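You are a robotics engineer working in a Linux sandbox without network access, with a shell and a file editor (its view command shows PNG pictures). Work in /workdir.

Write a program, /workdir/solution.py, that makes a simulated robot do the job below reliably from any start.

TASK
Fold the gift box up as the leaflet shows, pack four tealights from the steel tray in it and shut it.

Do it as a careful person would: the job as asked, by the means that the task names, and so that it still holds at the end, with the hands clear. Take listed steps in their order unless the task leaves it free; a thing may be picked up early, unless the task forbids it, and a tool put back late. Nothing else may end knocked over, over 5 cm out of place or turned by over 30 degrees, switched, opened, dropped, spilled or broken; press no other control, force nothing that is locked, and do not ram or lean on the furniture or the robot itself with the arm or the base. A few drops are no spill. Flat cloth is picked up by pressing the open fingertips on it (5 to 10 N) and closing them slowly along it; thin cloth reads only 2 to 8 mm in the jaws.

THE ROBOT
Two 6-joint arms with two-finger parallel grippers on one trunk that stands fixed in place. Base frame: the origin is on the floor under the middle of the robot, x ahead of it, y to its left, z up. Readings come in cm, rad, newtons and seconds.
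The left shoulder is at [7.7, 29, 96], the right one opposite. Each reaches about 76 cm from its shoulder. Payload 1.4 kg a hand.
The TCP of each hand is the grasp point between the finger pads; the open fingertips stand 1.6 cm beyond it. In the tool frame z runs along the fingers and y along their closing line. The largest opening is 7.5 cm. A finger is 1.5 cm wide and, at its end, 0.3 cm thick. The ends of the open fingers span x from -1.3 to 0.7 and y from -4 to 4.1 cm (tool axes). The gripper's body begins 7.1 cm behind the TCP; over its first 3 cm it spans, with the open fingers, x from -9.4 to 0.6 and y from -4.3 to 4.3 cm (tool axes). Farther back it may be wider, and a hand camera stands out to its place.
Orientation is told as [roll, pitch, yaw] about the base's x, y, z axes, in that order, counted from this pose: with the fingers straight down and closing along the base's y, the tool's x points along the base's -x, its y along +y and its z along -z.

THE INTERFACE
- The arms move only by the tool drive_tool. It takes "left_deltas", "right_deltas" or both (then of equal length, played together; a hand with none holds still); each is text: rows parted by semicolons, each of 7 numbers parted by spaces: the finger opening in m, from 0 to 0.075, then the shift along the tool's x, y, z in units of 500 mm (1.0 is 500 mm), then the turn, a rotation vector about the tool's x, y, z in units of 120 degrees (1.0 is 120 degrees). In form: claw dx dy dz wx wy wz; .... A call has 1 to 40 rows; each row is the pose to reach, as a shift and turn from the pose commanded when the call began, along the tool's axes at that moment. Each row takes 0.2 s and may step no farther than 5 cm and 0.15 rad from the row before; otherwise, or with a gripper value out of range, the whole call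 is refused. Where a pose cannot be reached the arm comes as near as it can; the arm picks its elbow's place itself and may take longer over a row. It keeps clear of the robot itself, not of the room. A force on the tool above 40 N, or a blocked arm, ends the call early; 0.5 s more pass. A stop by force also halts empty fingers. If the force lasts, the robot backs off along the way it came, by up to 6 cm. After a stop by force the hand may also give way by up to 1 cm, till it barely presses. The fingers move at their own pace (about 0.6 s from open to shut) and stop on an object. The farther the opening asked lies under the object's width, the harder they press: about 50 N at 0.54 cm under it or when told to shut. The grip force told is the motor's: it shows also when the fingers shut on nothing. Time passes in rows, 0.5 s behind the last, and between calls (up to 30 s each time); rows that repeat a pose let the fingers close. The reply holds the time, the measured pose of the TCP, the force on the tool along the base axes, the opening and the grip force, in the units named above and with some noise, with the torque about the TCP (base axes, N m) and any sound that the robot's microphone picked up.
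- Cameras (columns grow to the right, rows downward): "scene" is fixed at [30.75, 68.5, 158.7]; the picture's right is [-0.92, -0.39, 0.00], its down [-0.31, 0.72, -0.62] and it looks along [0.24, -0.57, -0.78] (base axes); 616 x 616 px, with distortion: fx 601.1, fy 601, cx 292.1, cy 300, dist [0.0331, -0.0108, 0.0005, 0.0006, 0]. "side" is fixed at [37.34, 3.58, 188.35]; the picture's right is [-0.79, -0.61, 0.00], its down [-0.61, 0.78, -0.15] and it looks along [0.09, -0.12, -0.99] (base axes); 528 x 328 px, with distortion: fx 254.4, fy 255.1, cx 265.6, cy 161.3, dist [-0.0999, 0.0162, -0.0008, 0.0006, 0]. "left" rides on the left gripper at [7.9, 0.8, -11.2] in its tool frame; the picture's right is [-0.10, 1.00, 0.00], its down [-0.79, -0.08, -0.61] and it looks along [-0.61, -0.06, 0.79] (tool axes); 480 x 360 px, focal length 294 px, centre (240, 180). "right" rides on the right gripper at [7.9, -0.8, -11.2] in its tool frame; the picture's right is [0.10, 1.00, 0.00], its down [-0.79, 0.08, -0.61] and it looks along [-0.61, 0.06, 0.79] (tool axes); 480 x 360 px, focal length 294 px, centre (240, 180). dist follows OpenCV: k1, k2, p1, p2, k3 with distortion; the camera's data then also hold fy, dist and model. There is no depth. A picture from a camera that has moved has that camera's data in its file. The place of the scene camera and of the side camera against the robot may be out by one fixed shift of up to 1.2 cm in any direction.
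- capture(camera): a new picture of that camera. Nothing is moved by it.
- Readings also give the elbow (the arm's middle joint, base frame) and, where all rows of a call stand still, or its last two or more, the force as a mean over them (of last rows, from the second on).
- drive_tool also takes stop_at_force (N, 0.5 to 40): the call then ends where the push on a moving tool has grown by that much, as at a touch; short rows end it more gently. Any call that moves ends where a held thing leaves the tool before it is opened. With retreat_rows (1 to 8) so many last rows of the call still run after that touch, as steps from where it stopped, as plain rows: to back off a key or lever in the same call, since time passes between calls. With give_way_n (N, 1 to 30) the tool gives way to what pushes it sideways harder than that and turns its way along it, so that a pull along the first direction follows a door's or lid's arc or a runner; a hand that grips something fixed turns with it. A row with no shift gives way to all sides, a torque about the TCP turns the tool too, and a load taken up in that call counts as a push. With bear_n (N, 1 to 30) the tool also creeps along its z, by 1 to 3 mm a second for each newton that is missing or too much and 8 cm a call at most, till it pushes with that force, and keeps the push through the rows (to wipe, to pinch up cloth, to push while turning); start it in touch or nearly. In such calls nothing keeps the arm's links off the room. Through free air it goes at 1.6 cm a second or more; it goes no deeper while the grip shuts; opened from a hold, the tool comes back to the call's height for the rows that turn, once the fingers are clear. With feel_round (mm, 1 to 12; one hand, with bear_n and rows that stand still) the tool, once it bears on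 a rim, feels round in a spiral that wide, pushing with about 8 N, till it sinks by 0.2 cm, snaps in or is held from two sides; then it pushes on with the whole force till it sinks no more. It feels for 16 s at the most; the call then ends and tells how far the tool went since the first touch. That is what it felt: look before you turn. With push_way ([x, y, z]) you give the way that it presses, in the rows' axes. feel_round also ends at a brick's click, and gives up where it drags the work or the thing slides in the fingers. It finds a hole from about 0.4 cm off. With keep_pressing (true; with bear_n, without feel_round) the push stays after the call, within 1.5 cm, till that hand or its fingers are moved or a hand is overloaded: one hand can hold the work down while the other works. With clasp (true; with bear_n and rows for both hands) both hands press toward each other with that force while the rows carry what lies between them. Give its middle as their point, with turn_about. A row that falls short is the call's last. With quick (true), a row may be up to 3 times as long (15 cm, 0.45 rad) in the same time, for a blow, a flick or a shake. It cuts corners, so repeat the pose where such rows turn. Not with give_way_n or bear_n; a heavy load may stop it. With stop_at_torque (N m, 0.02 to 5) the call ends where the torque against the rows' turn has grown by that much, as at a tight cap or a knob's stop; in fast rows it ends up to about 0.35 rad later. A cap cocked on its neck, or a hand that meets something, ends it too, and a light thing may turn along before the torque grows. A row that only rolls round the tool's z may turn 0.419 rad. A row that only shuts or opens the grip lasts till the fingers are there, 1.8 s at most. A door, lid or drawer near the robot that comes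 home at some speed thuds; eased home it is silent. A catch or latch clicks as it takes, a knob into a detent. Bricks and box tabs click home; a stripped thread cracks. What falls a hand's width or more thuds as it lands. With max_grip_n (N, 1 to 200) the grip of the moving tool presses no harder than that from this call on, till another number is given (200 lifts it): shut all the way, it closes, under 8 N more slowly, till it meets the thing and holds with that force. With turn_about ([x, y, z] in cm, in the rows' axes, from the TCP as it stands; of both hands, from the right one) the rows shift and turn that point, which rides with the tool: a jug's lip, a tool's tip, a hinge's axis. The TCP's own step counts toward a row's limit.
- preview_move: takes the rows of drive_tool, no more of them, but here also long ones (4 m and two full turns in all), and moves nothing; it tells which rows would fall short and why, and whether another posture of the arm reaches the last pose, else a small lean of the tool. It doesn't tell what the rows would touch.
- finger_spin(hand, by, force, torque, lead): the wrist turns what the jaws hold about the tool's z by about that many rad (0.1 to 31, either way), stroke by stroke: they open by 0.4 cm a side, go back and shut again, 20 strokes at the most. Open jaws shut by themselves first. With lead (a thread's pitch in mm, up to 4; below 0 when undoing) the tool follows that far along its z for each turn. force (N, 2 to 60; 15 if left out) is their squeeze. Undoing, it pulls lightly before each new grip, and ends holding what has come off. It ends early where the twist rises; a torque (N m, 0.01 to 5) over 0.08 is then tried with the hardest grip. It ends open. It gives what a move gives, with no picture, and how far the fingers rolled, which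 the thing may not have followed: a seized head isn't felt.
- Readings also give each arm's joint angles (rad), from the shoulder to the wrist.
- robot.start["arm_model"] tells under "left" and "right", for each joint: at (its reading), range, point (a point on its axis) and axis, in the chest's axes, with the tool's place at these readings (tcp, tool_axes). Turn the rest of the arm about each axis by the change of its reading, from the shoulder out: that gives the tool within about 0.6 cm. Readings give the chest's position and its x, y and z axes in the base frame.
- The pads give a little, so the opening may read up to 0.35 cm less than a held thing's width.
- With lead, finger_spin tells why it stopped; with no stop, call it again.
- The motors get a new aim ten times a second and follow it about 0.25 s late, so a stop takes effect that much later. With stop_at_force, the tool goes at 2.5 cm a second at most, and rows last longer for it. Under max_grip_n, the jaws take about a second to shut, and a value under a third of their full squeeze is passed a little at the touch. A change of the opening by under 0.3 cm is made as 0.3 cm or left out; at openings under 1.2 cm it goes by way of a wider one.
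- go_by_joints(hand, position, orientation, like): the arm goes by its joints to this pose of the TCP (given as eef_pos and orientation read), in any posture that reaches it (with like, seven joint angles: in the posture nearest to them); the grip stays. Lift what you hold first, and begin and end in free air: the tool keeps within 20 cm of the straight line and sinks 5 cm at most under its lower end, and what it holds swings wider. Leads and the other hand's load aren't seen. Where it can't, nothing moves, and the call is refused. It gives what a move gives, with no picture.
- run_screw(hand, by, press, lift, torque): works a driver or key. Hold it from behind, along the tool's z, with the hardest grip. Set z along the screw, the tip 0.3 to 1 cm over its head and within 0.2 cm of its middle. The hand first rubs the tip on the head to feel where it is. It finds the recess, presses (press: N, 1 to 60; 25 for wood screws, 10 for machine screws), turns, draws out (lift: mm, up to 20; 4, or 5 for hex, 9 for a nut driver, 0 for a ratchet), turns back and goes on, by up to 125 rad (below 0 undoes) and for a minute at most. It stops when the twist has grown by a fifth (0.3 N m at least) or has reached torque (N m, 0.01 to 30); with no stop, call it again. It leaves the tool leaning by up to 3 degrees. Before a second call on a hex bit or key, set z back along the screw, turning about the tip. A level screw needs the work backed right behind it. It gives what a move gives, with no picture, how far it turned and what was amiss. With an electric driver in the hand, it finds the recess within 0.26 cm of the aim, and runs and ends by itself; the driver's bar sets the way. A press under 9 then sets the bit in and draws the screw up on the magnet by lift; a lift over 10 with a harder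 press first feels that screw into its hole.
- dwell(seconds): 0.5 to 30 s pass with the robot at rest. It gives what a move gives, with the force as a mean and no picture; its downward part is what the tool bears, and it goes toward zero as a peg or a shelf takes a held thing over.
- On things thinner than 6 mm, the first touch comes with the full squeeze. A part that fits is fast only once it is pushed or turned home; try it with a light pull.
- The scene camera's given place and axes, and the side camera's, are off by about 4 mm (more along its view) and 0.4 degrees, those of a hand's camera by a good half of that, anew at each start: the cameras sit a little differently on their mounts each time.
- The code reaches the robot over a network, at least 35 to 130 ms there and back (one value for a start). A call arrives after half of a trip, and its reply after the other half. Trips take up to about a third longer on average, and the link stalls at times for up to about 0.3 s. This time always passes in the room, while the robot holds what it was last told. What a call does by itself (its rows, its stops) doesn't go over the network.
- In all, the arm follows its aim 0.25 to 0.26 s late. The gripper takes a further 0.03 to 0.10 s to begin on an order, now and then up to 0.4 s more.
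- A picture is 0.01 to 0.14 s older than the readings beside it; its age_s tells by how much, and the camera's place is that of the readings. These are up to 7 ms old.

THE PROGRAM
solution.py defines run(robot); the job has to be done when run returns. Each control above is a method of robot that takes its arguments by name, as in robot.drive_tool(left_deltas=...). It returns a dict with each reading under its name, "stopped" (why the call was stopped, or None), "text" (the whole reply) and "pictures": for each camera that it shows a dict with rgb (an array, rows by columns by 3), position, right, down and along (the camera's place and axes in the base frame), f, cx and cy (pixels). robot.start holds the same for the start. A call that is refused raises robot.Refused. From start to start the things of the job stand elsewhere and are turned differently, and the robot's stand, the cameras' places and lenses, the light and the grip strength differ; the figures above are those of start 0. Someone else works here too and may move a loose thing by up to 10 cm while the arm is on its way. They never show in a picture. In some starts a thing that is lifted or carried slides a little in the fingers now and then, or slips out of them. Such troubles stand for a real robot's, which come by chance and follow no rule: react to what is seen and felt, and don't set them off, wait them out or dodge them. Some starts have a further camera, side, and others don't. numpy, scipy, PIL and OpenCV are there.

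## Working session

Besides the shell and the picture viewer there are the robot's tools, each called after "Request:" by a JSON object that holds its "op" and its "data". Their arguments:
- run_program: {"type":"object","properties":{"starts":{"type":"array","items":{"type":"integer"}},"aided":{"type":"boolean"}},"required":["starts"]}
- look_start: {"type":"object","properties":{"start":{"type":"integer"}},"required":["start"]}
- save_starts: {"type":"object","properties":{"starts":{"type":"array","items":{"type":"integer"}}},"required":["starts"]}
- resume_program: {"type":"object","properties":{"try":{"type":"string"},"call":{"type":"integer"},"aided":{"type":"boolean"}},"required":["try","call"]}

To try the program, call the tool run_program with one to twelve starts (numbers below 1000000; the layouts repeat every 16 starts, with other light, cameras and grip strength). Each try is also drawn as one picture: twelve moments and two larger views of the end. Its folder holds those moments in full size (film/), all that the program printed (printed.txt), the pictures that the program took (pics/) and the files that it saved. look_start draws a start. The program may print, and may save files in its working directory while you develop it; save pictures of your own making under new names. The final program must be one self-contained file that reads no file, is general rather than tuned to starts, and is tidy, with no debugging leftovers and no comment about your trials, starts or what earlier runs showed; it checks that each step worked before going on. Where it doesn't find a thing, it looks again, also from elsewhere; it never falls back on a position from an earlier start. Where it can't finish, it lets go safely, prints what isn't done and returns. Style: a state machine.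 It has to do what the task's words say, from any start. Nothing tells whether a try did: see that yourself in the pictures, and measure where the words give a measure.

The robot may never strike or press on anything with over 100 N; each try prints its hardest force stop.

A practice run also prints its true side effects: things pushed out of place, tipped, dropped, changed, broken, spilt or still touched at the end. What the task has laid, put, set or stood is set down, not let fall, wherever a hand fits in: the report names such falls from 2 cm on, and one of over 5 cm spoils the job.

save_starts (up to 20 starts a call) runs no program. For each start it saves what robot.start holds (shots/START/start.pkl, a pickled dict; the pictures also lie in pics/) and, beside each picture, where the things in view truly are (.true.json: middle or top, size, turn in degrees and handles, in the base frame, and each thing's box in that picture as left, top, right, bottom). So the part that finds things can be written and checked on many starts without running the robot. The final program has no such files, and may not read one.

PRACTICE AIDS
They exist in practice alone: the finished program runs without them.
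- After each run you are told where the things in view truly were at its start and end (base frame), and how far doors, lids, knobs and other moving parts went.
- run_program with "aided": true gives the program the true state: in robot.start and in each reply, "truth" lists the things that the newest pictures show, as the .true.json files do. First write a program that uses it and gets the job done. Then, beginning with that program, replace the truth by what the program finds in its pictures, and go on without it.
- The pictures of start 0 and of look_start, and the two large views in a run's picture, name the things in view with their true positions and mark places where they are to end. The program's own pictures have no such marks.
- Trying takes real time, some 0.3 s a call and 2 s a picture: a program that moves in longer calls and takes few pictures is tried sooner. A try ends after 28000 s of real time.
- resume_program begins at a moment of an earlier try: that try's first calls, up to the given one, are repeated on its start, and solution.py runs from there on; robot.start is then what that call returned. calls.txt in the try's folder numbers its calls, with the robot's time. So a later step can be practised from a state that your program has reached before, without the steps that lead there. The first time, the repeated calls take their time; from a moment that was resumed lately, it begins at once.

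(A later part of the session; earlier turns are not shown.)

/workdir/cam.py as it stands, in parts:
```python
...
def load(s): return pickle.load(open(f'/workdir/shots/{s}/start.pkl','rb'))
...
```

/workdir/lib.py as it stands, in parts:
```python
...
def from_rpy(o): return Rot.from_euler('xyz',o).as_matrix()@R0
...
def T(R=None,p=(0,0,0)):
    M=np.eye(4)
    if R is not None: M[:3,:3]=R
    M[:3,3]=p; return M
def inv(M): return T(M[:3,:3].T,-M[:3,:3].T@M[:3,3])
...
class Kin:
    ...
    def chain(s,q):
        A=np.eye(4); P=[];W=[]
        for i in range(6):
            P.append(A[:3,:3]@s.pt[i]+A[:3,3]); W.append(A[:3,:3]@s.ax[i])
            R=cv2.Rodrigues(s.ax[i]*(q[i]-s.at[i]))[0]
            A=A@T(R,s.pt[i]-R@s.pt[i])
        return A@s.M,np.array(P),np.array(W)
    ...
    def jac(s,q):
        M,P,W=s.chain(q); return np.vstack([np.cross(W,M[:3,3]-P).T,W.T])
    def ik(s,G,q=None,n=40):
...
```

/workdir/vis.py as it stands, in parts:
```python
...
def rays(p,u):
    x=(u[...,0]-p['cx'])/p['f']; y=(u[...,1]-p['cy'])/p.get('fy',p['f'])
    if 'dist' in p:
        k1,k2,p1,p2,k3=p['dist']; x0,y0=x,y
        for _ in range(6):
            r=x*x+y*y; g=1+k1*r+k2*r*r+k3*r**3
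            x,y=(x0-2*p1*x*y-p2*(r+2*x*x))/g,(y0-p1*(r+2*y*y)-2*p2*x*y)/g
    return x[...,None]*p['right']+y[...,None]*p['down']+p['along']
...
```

View /workdir/v/a.png

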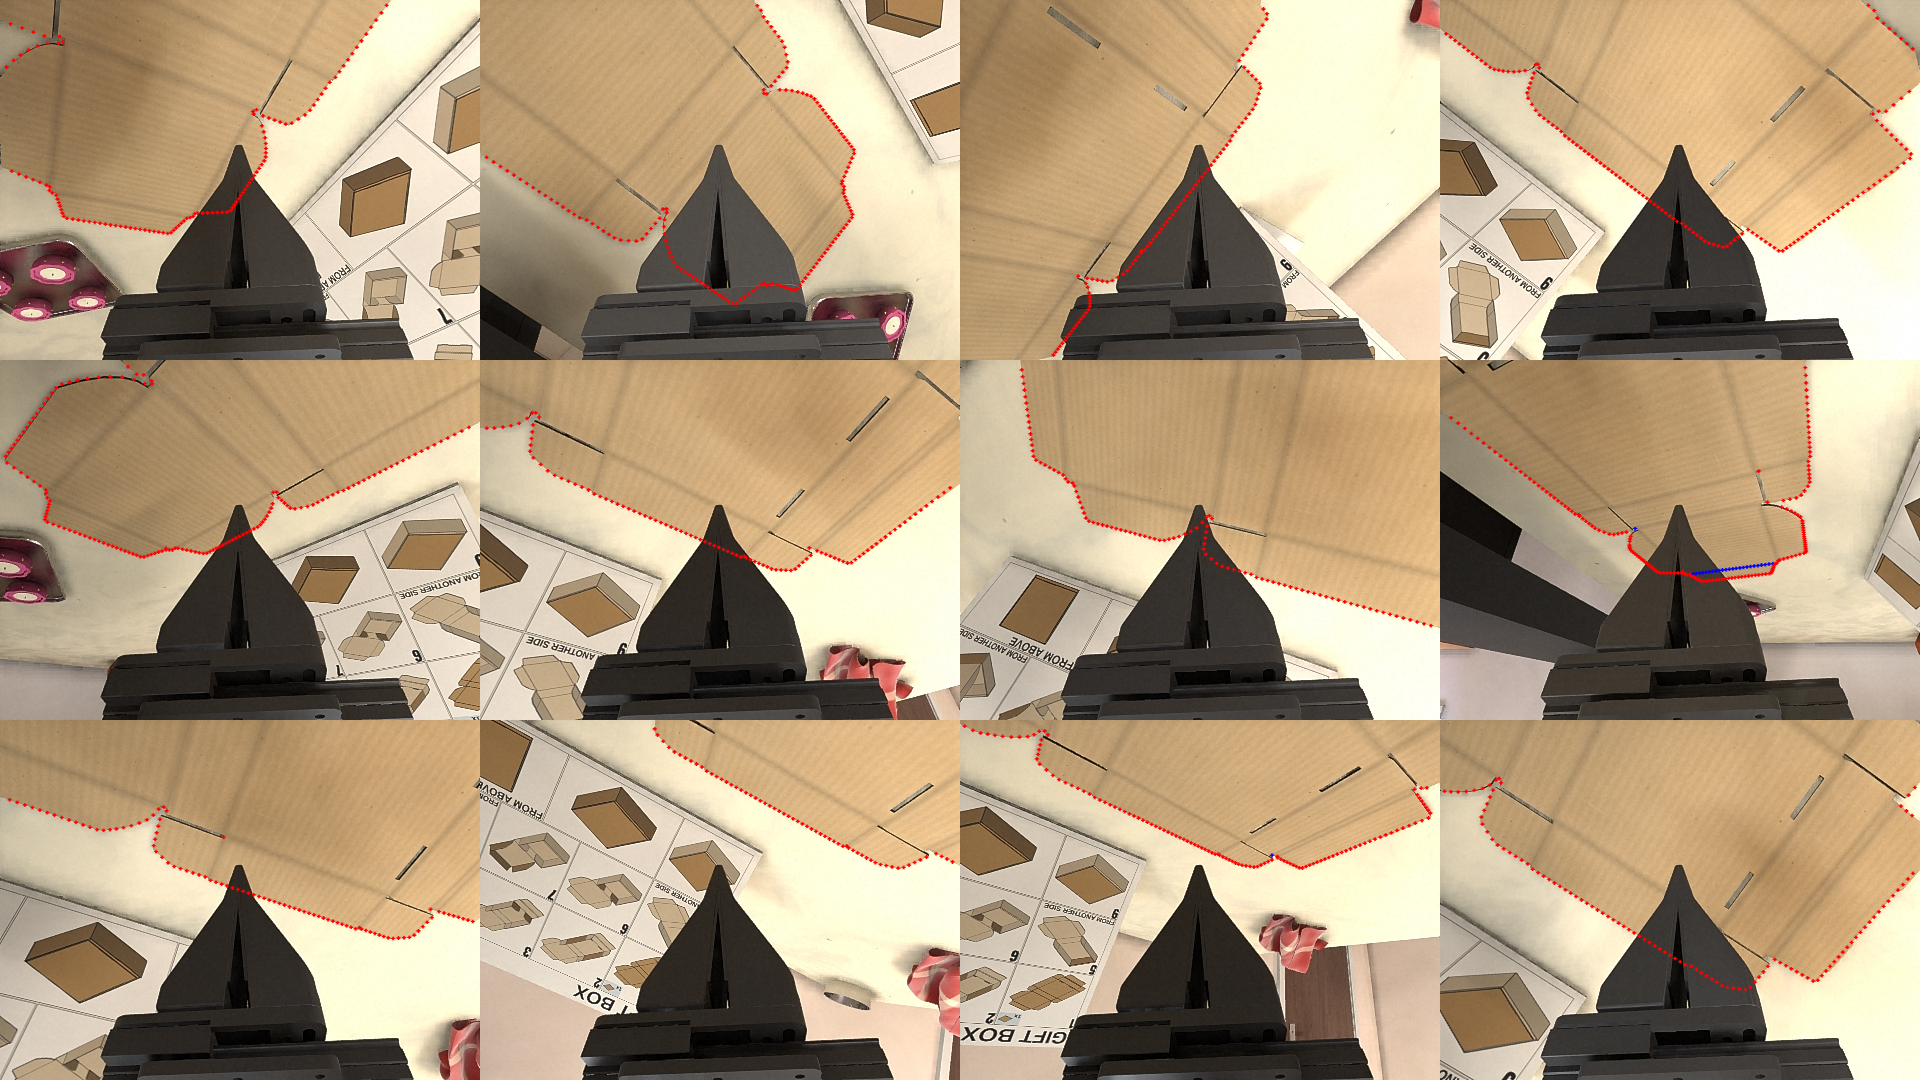

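```bash
cd /workdir; cat > an3.py <<'E'
from lib import *
import pickle
np.set_printoptions(linewidth=200,suppress=True,precision=2)
out=pickle.load(open('v/cal.pkl','rb'))
for run in ('006_start4','006_start10'):
  arm=pickle.load(open(f'runs/{run}/log.pkl','rb'))['arm']
  for h in ('left','right'):
    k=Kin(arm[h]); D=[o for o in out if o[0]==run and o[1]==h]
    for mode in ('off','off+cam','off+cam+back','off+cam+grav','off+cam+grav+back'):
        A=[];b=[];W=[]
        for _,_,q,x,sd,M,cmd in D:
            Jm=k.jac(q); R=M[:3,:3]; c=R@[7.9,0,-11.2]; qc,_=k.ik(cmd,q)
            S=np.array([[0,-c[2],c[1]],[c[2],0,-c[0]],[-c[1],c[0],0]])
            cols=[Jm]; pr=[0.06]*6
            if 'cam' in mode: cols.append(np.block([[R,S@R],[0*R,R]])); pr+=[0.2]*3+[0.005]*3
            if 'back' in mode: cols.append(Jm*np.clip((qc-q)/0.005,-1,1)); pr+=[0.01]*6
            if 'grav' in mode:
                _,P,Wv=k.chain(q); ms=[(P[2]/2+P[1]/2,1.4,2),(P[2]/2+P[3]/2,1.0,3),(P[4],0.5,4),(P[5],0.4,5),(P[5]+R[:,2]*6,0.8,6)]
                tau=np.array([sum(m*9.8*np.cross((p-P[j])/100,[0,0,-1])@Wv[j] for p,m,n in ms if j<n) for j in range(6)])
                cols.append((Jm*tau)[:,1:5]); pr+=[0.005,0.005,0.02,0.02]
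            A.append(np.hstack(cols)); b.append(x); W.append(1/np.hypot(sd,[.03]*3+[.001]*3))
        A=np.vstack(A); b=np.concatenate(b); W=np.concatenate(W); pr=np.array(pr)
        c=np.linalg.solve((A*W[:,None]).T@(A*W[:,None])+np.diag(pr**-2.),(A*W[:,None]).T@(b*W)); r=(b-A@c).reshape(-1,6)
        print(run[4:],h,mode,'res',r[:,:3].std(0),np.degrees(r[:,3:].std(0)),'chi %.2f'%np.std((b-A@c)*W),'off',np.degrees(c[:6]),c[6:9],np.degrees(c[9:]))
E
python3 an3.py
```

```text
start4 left off res [0.13 0.17 0.16] [0.37 0.42 0.27] chi 1.11 off [ 0.68 -1.54  2.7  -3.36  0.59 -1.28] [] []
start4 left off+cam res [0.15 0.15 0.15] [0.36 0.41 0.27] chi 1.06 off [ 0.68 -1.32  2.77 -3.63  0.62 -1.28] [ 0.07 -0.   -0.19] [ 0.04 -0.02  0.01]
start4 left off+cam+back res [0.15 0.16 0.14] [0.34 0.39 0.21] chi 0.96 off [ 0.75 -1.27  2.64 -3.57  0.58 -1.21] [ 0.08  0.02 -0.17] [-0.03 -0.08 -0.   -0.13 -0.04 -0.11 -0.23 -0.01  0.01]
start4 left off+cam+grav res [0.15 0.17 0.12] [0.34 0.39 0.27] chi 0.96 off [ 0.72 -2.58  2.07 -3.39  0.61 -1.23] [ 0.07  0.01 -0.04] [ 0.01 -0.02  0.    0.12  0.1   0.47 -0.04]
start4 left off+cam+grav+back res [0.15 0.16 0.12] [0.34 0.39 0.22] chi 0.91 off [ 0.74 -2.39  2.28 -3.49  0.59 -1.22] [ 0.07  0.01 -0.11] [-0.05 -0.03  0.   -0.11 -0.07 -0.08 -0.13 -0.05  0.    0.11  0.07  0.24 -0.15]
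start4 right off res [0.37 0.28 0.25] [0.6  0.69 0.47] chi 1.86 off [ 1.93 -2.43  4.25 -6.8  -0.8   1.25] [] []
start4 right off+cam res [0.22 0.27 0.28] [0.54 0.58 0.46] chi 1.65 off [ 1.72 -3.04  4.73 -6.79 -0.56  1.05] [-0.34  0.02  0.27] [-0.34 -0.19 -0.01]
start4 right off+cam+back res [0.22 0.26 0.28] [0.51 0.64 0.46] chi 1.60 off [ 1.74 -2.96  4.79 -6.84 -0.49  1.03] [-0.34  0.05  0.21] [-0.29 -0.27 -0.02 -0.07 -0.12 -0.22 -0.2   0.09 -0.08]
start4 right off+cam+grav res [0.23 0.28 0.18] [0.49 0.56 0.46] chi 1.53 off [ 1.75 -5.31  4.19 -6.58 -0.44  1.1 ] [-0.36  0.06  0.56] [-0.43 -0.28 -0.02  0.2   0.05  0.77 -0.01]
start4 right off+cam+grav+back res [0.23 0.26 0.18] [0.53 0.59 0.45] chi 1.49 off [ 1.71 -5.37  4.06 -6.63 -0.41  1.03] [-0.39  0.08  0.46] [-0.41 -0.31 -0.03 -0.05 -0.15 -0.23 -0.18  0.13 -0.07  0.21  0.11  0.52  0.34]
start10 left off res [0.16 0.21 0.26] [0.31 0.24 0.26] chi 1.71 off [ 0.53 -2.15  2.44 -2.32 -0.27 -1.  ] [] []
start10 left off+cam res [0.09 0.11 0.18] [0.3  0.16 0.26] chi 1.31 off [ 0.19 -1.25  2.33 -3.15 -0.46 -1.31] [ 0.27 -0.03 -0.5 ] [-0.19 -0.1   0.03]
start10 left off+cam+back res [0.09 0.11 0.17] [0.27 0.15 0.19] chi 1.08 off [ 0.3  -1.22  2.36 -3.16 -0.42 -1.29] [ 0.32 -0.03 -0.51] [-0.18 -0.14  0.02 -0.21 -0.04 -0.18 -0.14 -0.14 -0.06]
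start10 left off+cam+grav res [0.09 0.11 0.11] [0.26 0.23 0.26] chi 1.10 off [ 0.22 -3.03  3.88 -2.9  -0.44 -1.28] [ 0.26 -0.05 -0.24] [-0.2  -0.06  0.03  0.17 -0.32  0.72  0.31]
start10 left off+cam+grav+back res [0.08 0.11 0.09] [0.22 0.23 0.18] chi 0.89 off [ 0.32 -2.95  3.66 -2.99 -0.42 -1.27] [ 0.3  -0.04 -0.32] [-0.18 -0.09  0.03 -0.2  -0.15 -0.08 -0.06 -0.14 -0.06  0.18 -0.27  0.58  0.06]
start10 right off res [0.17 0.15 0.15] [0.17 0.24 0.29] chi 1.67 off [ 0.33  1.11 -0.73  0.54  1.22 -4.06] [] []
start10 right off+cam res [0.18 0.16 0.15] [0.16 0.23 0.3 ] chi 1.63 off [ 0.31  1.   -0.55  0.5   1.09 -4.05] [-0.08  0.02  0.02] [ 0.13 -0.06 -0.03]
start10 right off+cam+back res [0.14 0.09 0.15] [0.1  0.23 0.25] chi 1.22 off [ 0.32  1.45 -0.83  0.43  1.13 -4.01] [-0.    0.06 -0.19] [ 0.05 -0.17 -0.05 -0.24 -0.1   0.   -0.04  0.02 -0.14]
start10 right off+cam+grav res [0.13 0.14 0.16] [0.18 0.27 0.31] chi 1.34 off [ 0.36  1.36 -0.85  0.25  1.13 -3.98] [-0.05 -0.03  0.12] [ 0.14 -0.09 -0.02 -0.04  0.02  0.68 -0.27]
start10 right off+cam+grav+back res [0.1  0.08 0.14] [0.17 0.23 0.24] chi 0.99 off [ 0.35  1.81 -2.22  0.38  1.16 -3.97] [ 0.    0.03 -0.04] [ 0.05 -0.22 -0.04 -0.24  0.02  0.12  0.07 -0.07 -0.13 -0.05  0.22  0.46 -0.13]
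```

```bash
cd /workdir; cat > an4.py <<'E'
from lib import *; from cam import *; from vis import rays
from scipy import ndimage
np.set_printoptions(linewidth=200,suppress=True,precision=2)
ims=[]
for h in ('left','right'):
  U=[];mounts=[]
  for s in range(16):
    d=load(s); p=d['pictures'][h]; M=T(from_rpy(d[h+'_orientation']),d[h+'_eef_pos'])
    C=inv(M)@T(np.c_[p['right'],p['down'],p['along']],p['position']); mounts.append(C)
    g=cv2.GaussianBlur(p['rgb'].astype(np.float32).max(-1),(0,0),0.7)
    tips=[]
    for x0 in (160,316):
        w=g[110:190,x0-25:x0+25]; lo=np.percentile(w,12); hi=np.percentile(w,75)
        lab,n=ndimage.label(w<(lo+hi)/2); keep=np.bincount(lab[-1][lab[-1]>0]).argmax()
        yy,xx=np.nonzero(lab==keep); y=yy.min(); tips+=[xx[yy<=y+3].mean()+x0-25,y+110]
    U.append(tips)
    if s<8: ims.append(cv2.resize(np.hstack([p['rgb'][120:180,135:185,::-1],p['rgb'][120:180,291:341,::-1]]),None,fx=4,fy=4,interpolation=cv2.INTER_CUBIC))
  U=np.array(U); print(h,U.T); m=np.median(U,0); C=np.mean(mounts,0); print(np.round(C,4).tolist())
  q=dict(position=C[:3,3],right=C[:3,0],down=C[:3,1],along=C[:3,2],f=294.1,cx=240,cy=180)
  for u,y in ((m[:2],-3.85),(m[2:],3.85)):
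    r=rays(q,u); print(u,'y-plane',q['position']+r*(y-q['position'][1])/r[1],'z=1.5',q['position']+r*(1.5-q['position'][2])/r[2])
cv2.imwrite('v/a.png',np.vstack([np.hstack(ims[i*4:i*4+4]) for i in range(4)]))
E
python3 an4.py
```

```text
left [[157.79 156.41 161.96 155.33 161.   164.64 165.91 158.1  162.55 160.14 163.5  162.08 156.7  144.51 164.5  158.58]
 [152.   147.   150.   146.   151.   146.   149.   148.   148.   148.   151.   142.   151.   138.   145.   147.  ]
 [313.15 318.54 318.19 318.68 318.56 318.84 315.56 316.65 319.67 320.67 317.73 322.16 318.23 315.04 323.73 315.17]
 [140.   134.   136.   130.   138.   133.   137.   133.   134.   135.   138.   129.   136.   135.   131.   134.  ]]
[[-0.0971, -0.7872, -0.6091, 7.9405], [0.9953, -0.077, -0.0592, 0.7819], [-0.0003, -0.6119, 0.7909, -11.1557], [0.0, 0.0, 0.0, 1.0]]
[160.57 148.  ] y-plane [ 0.74 -3.85  1.27] z=1.5 [ 0.6  -3.94  1.5 ]
[318.38 134.5 ] y-plane [0.72 3.85 1.31] z=1.5 [0.61 3.9  1.5 ]
right [[156.77 143.72 166.77 163.77 153.77 156.44 160.44 156.33 147.23 156.67 162.04 136.11 153.86 162.65 152.14 161.71]
 [129.   110.   136.   135.   132.   135.   130.   134.   135.   129.   134.   126.   136.   133.   135.   132.  ]
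 [319.71 320.73 318.78 324.   316.36 315.3  323.76 314.35 315.81 313.92 324.32 324.81 310.36 317.29 309.35 319.04]
 [143.   143.   150.   149.   146.   149.   144.   147.   149.   144.   147.   149.   149.   148.   148.   145.  ]]
[[0.0979, -0.787, -0.6091, 7.9485], [0.9952, 0.0773, 0.06, -0.7844], [-0.0002, -0.6121, 0.7908, -11.194], [0.0, 0.0, 0.0, 1.0]]
[156.56 133.5 ] y-plane [ 1.25 -3.85  0.41] z=1.5 [ 0.62 -4.14  1.5 ]
[318.03 147.5 ] y-plane [0.66 3.85 1.41] z=1.5 [0.61 3.88 1.5 ]
```

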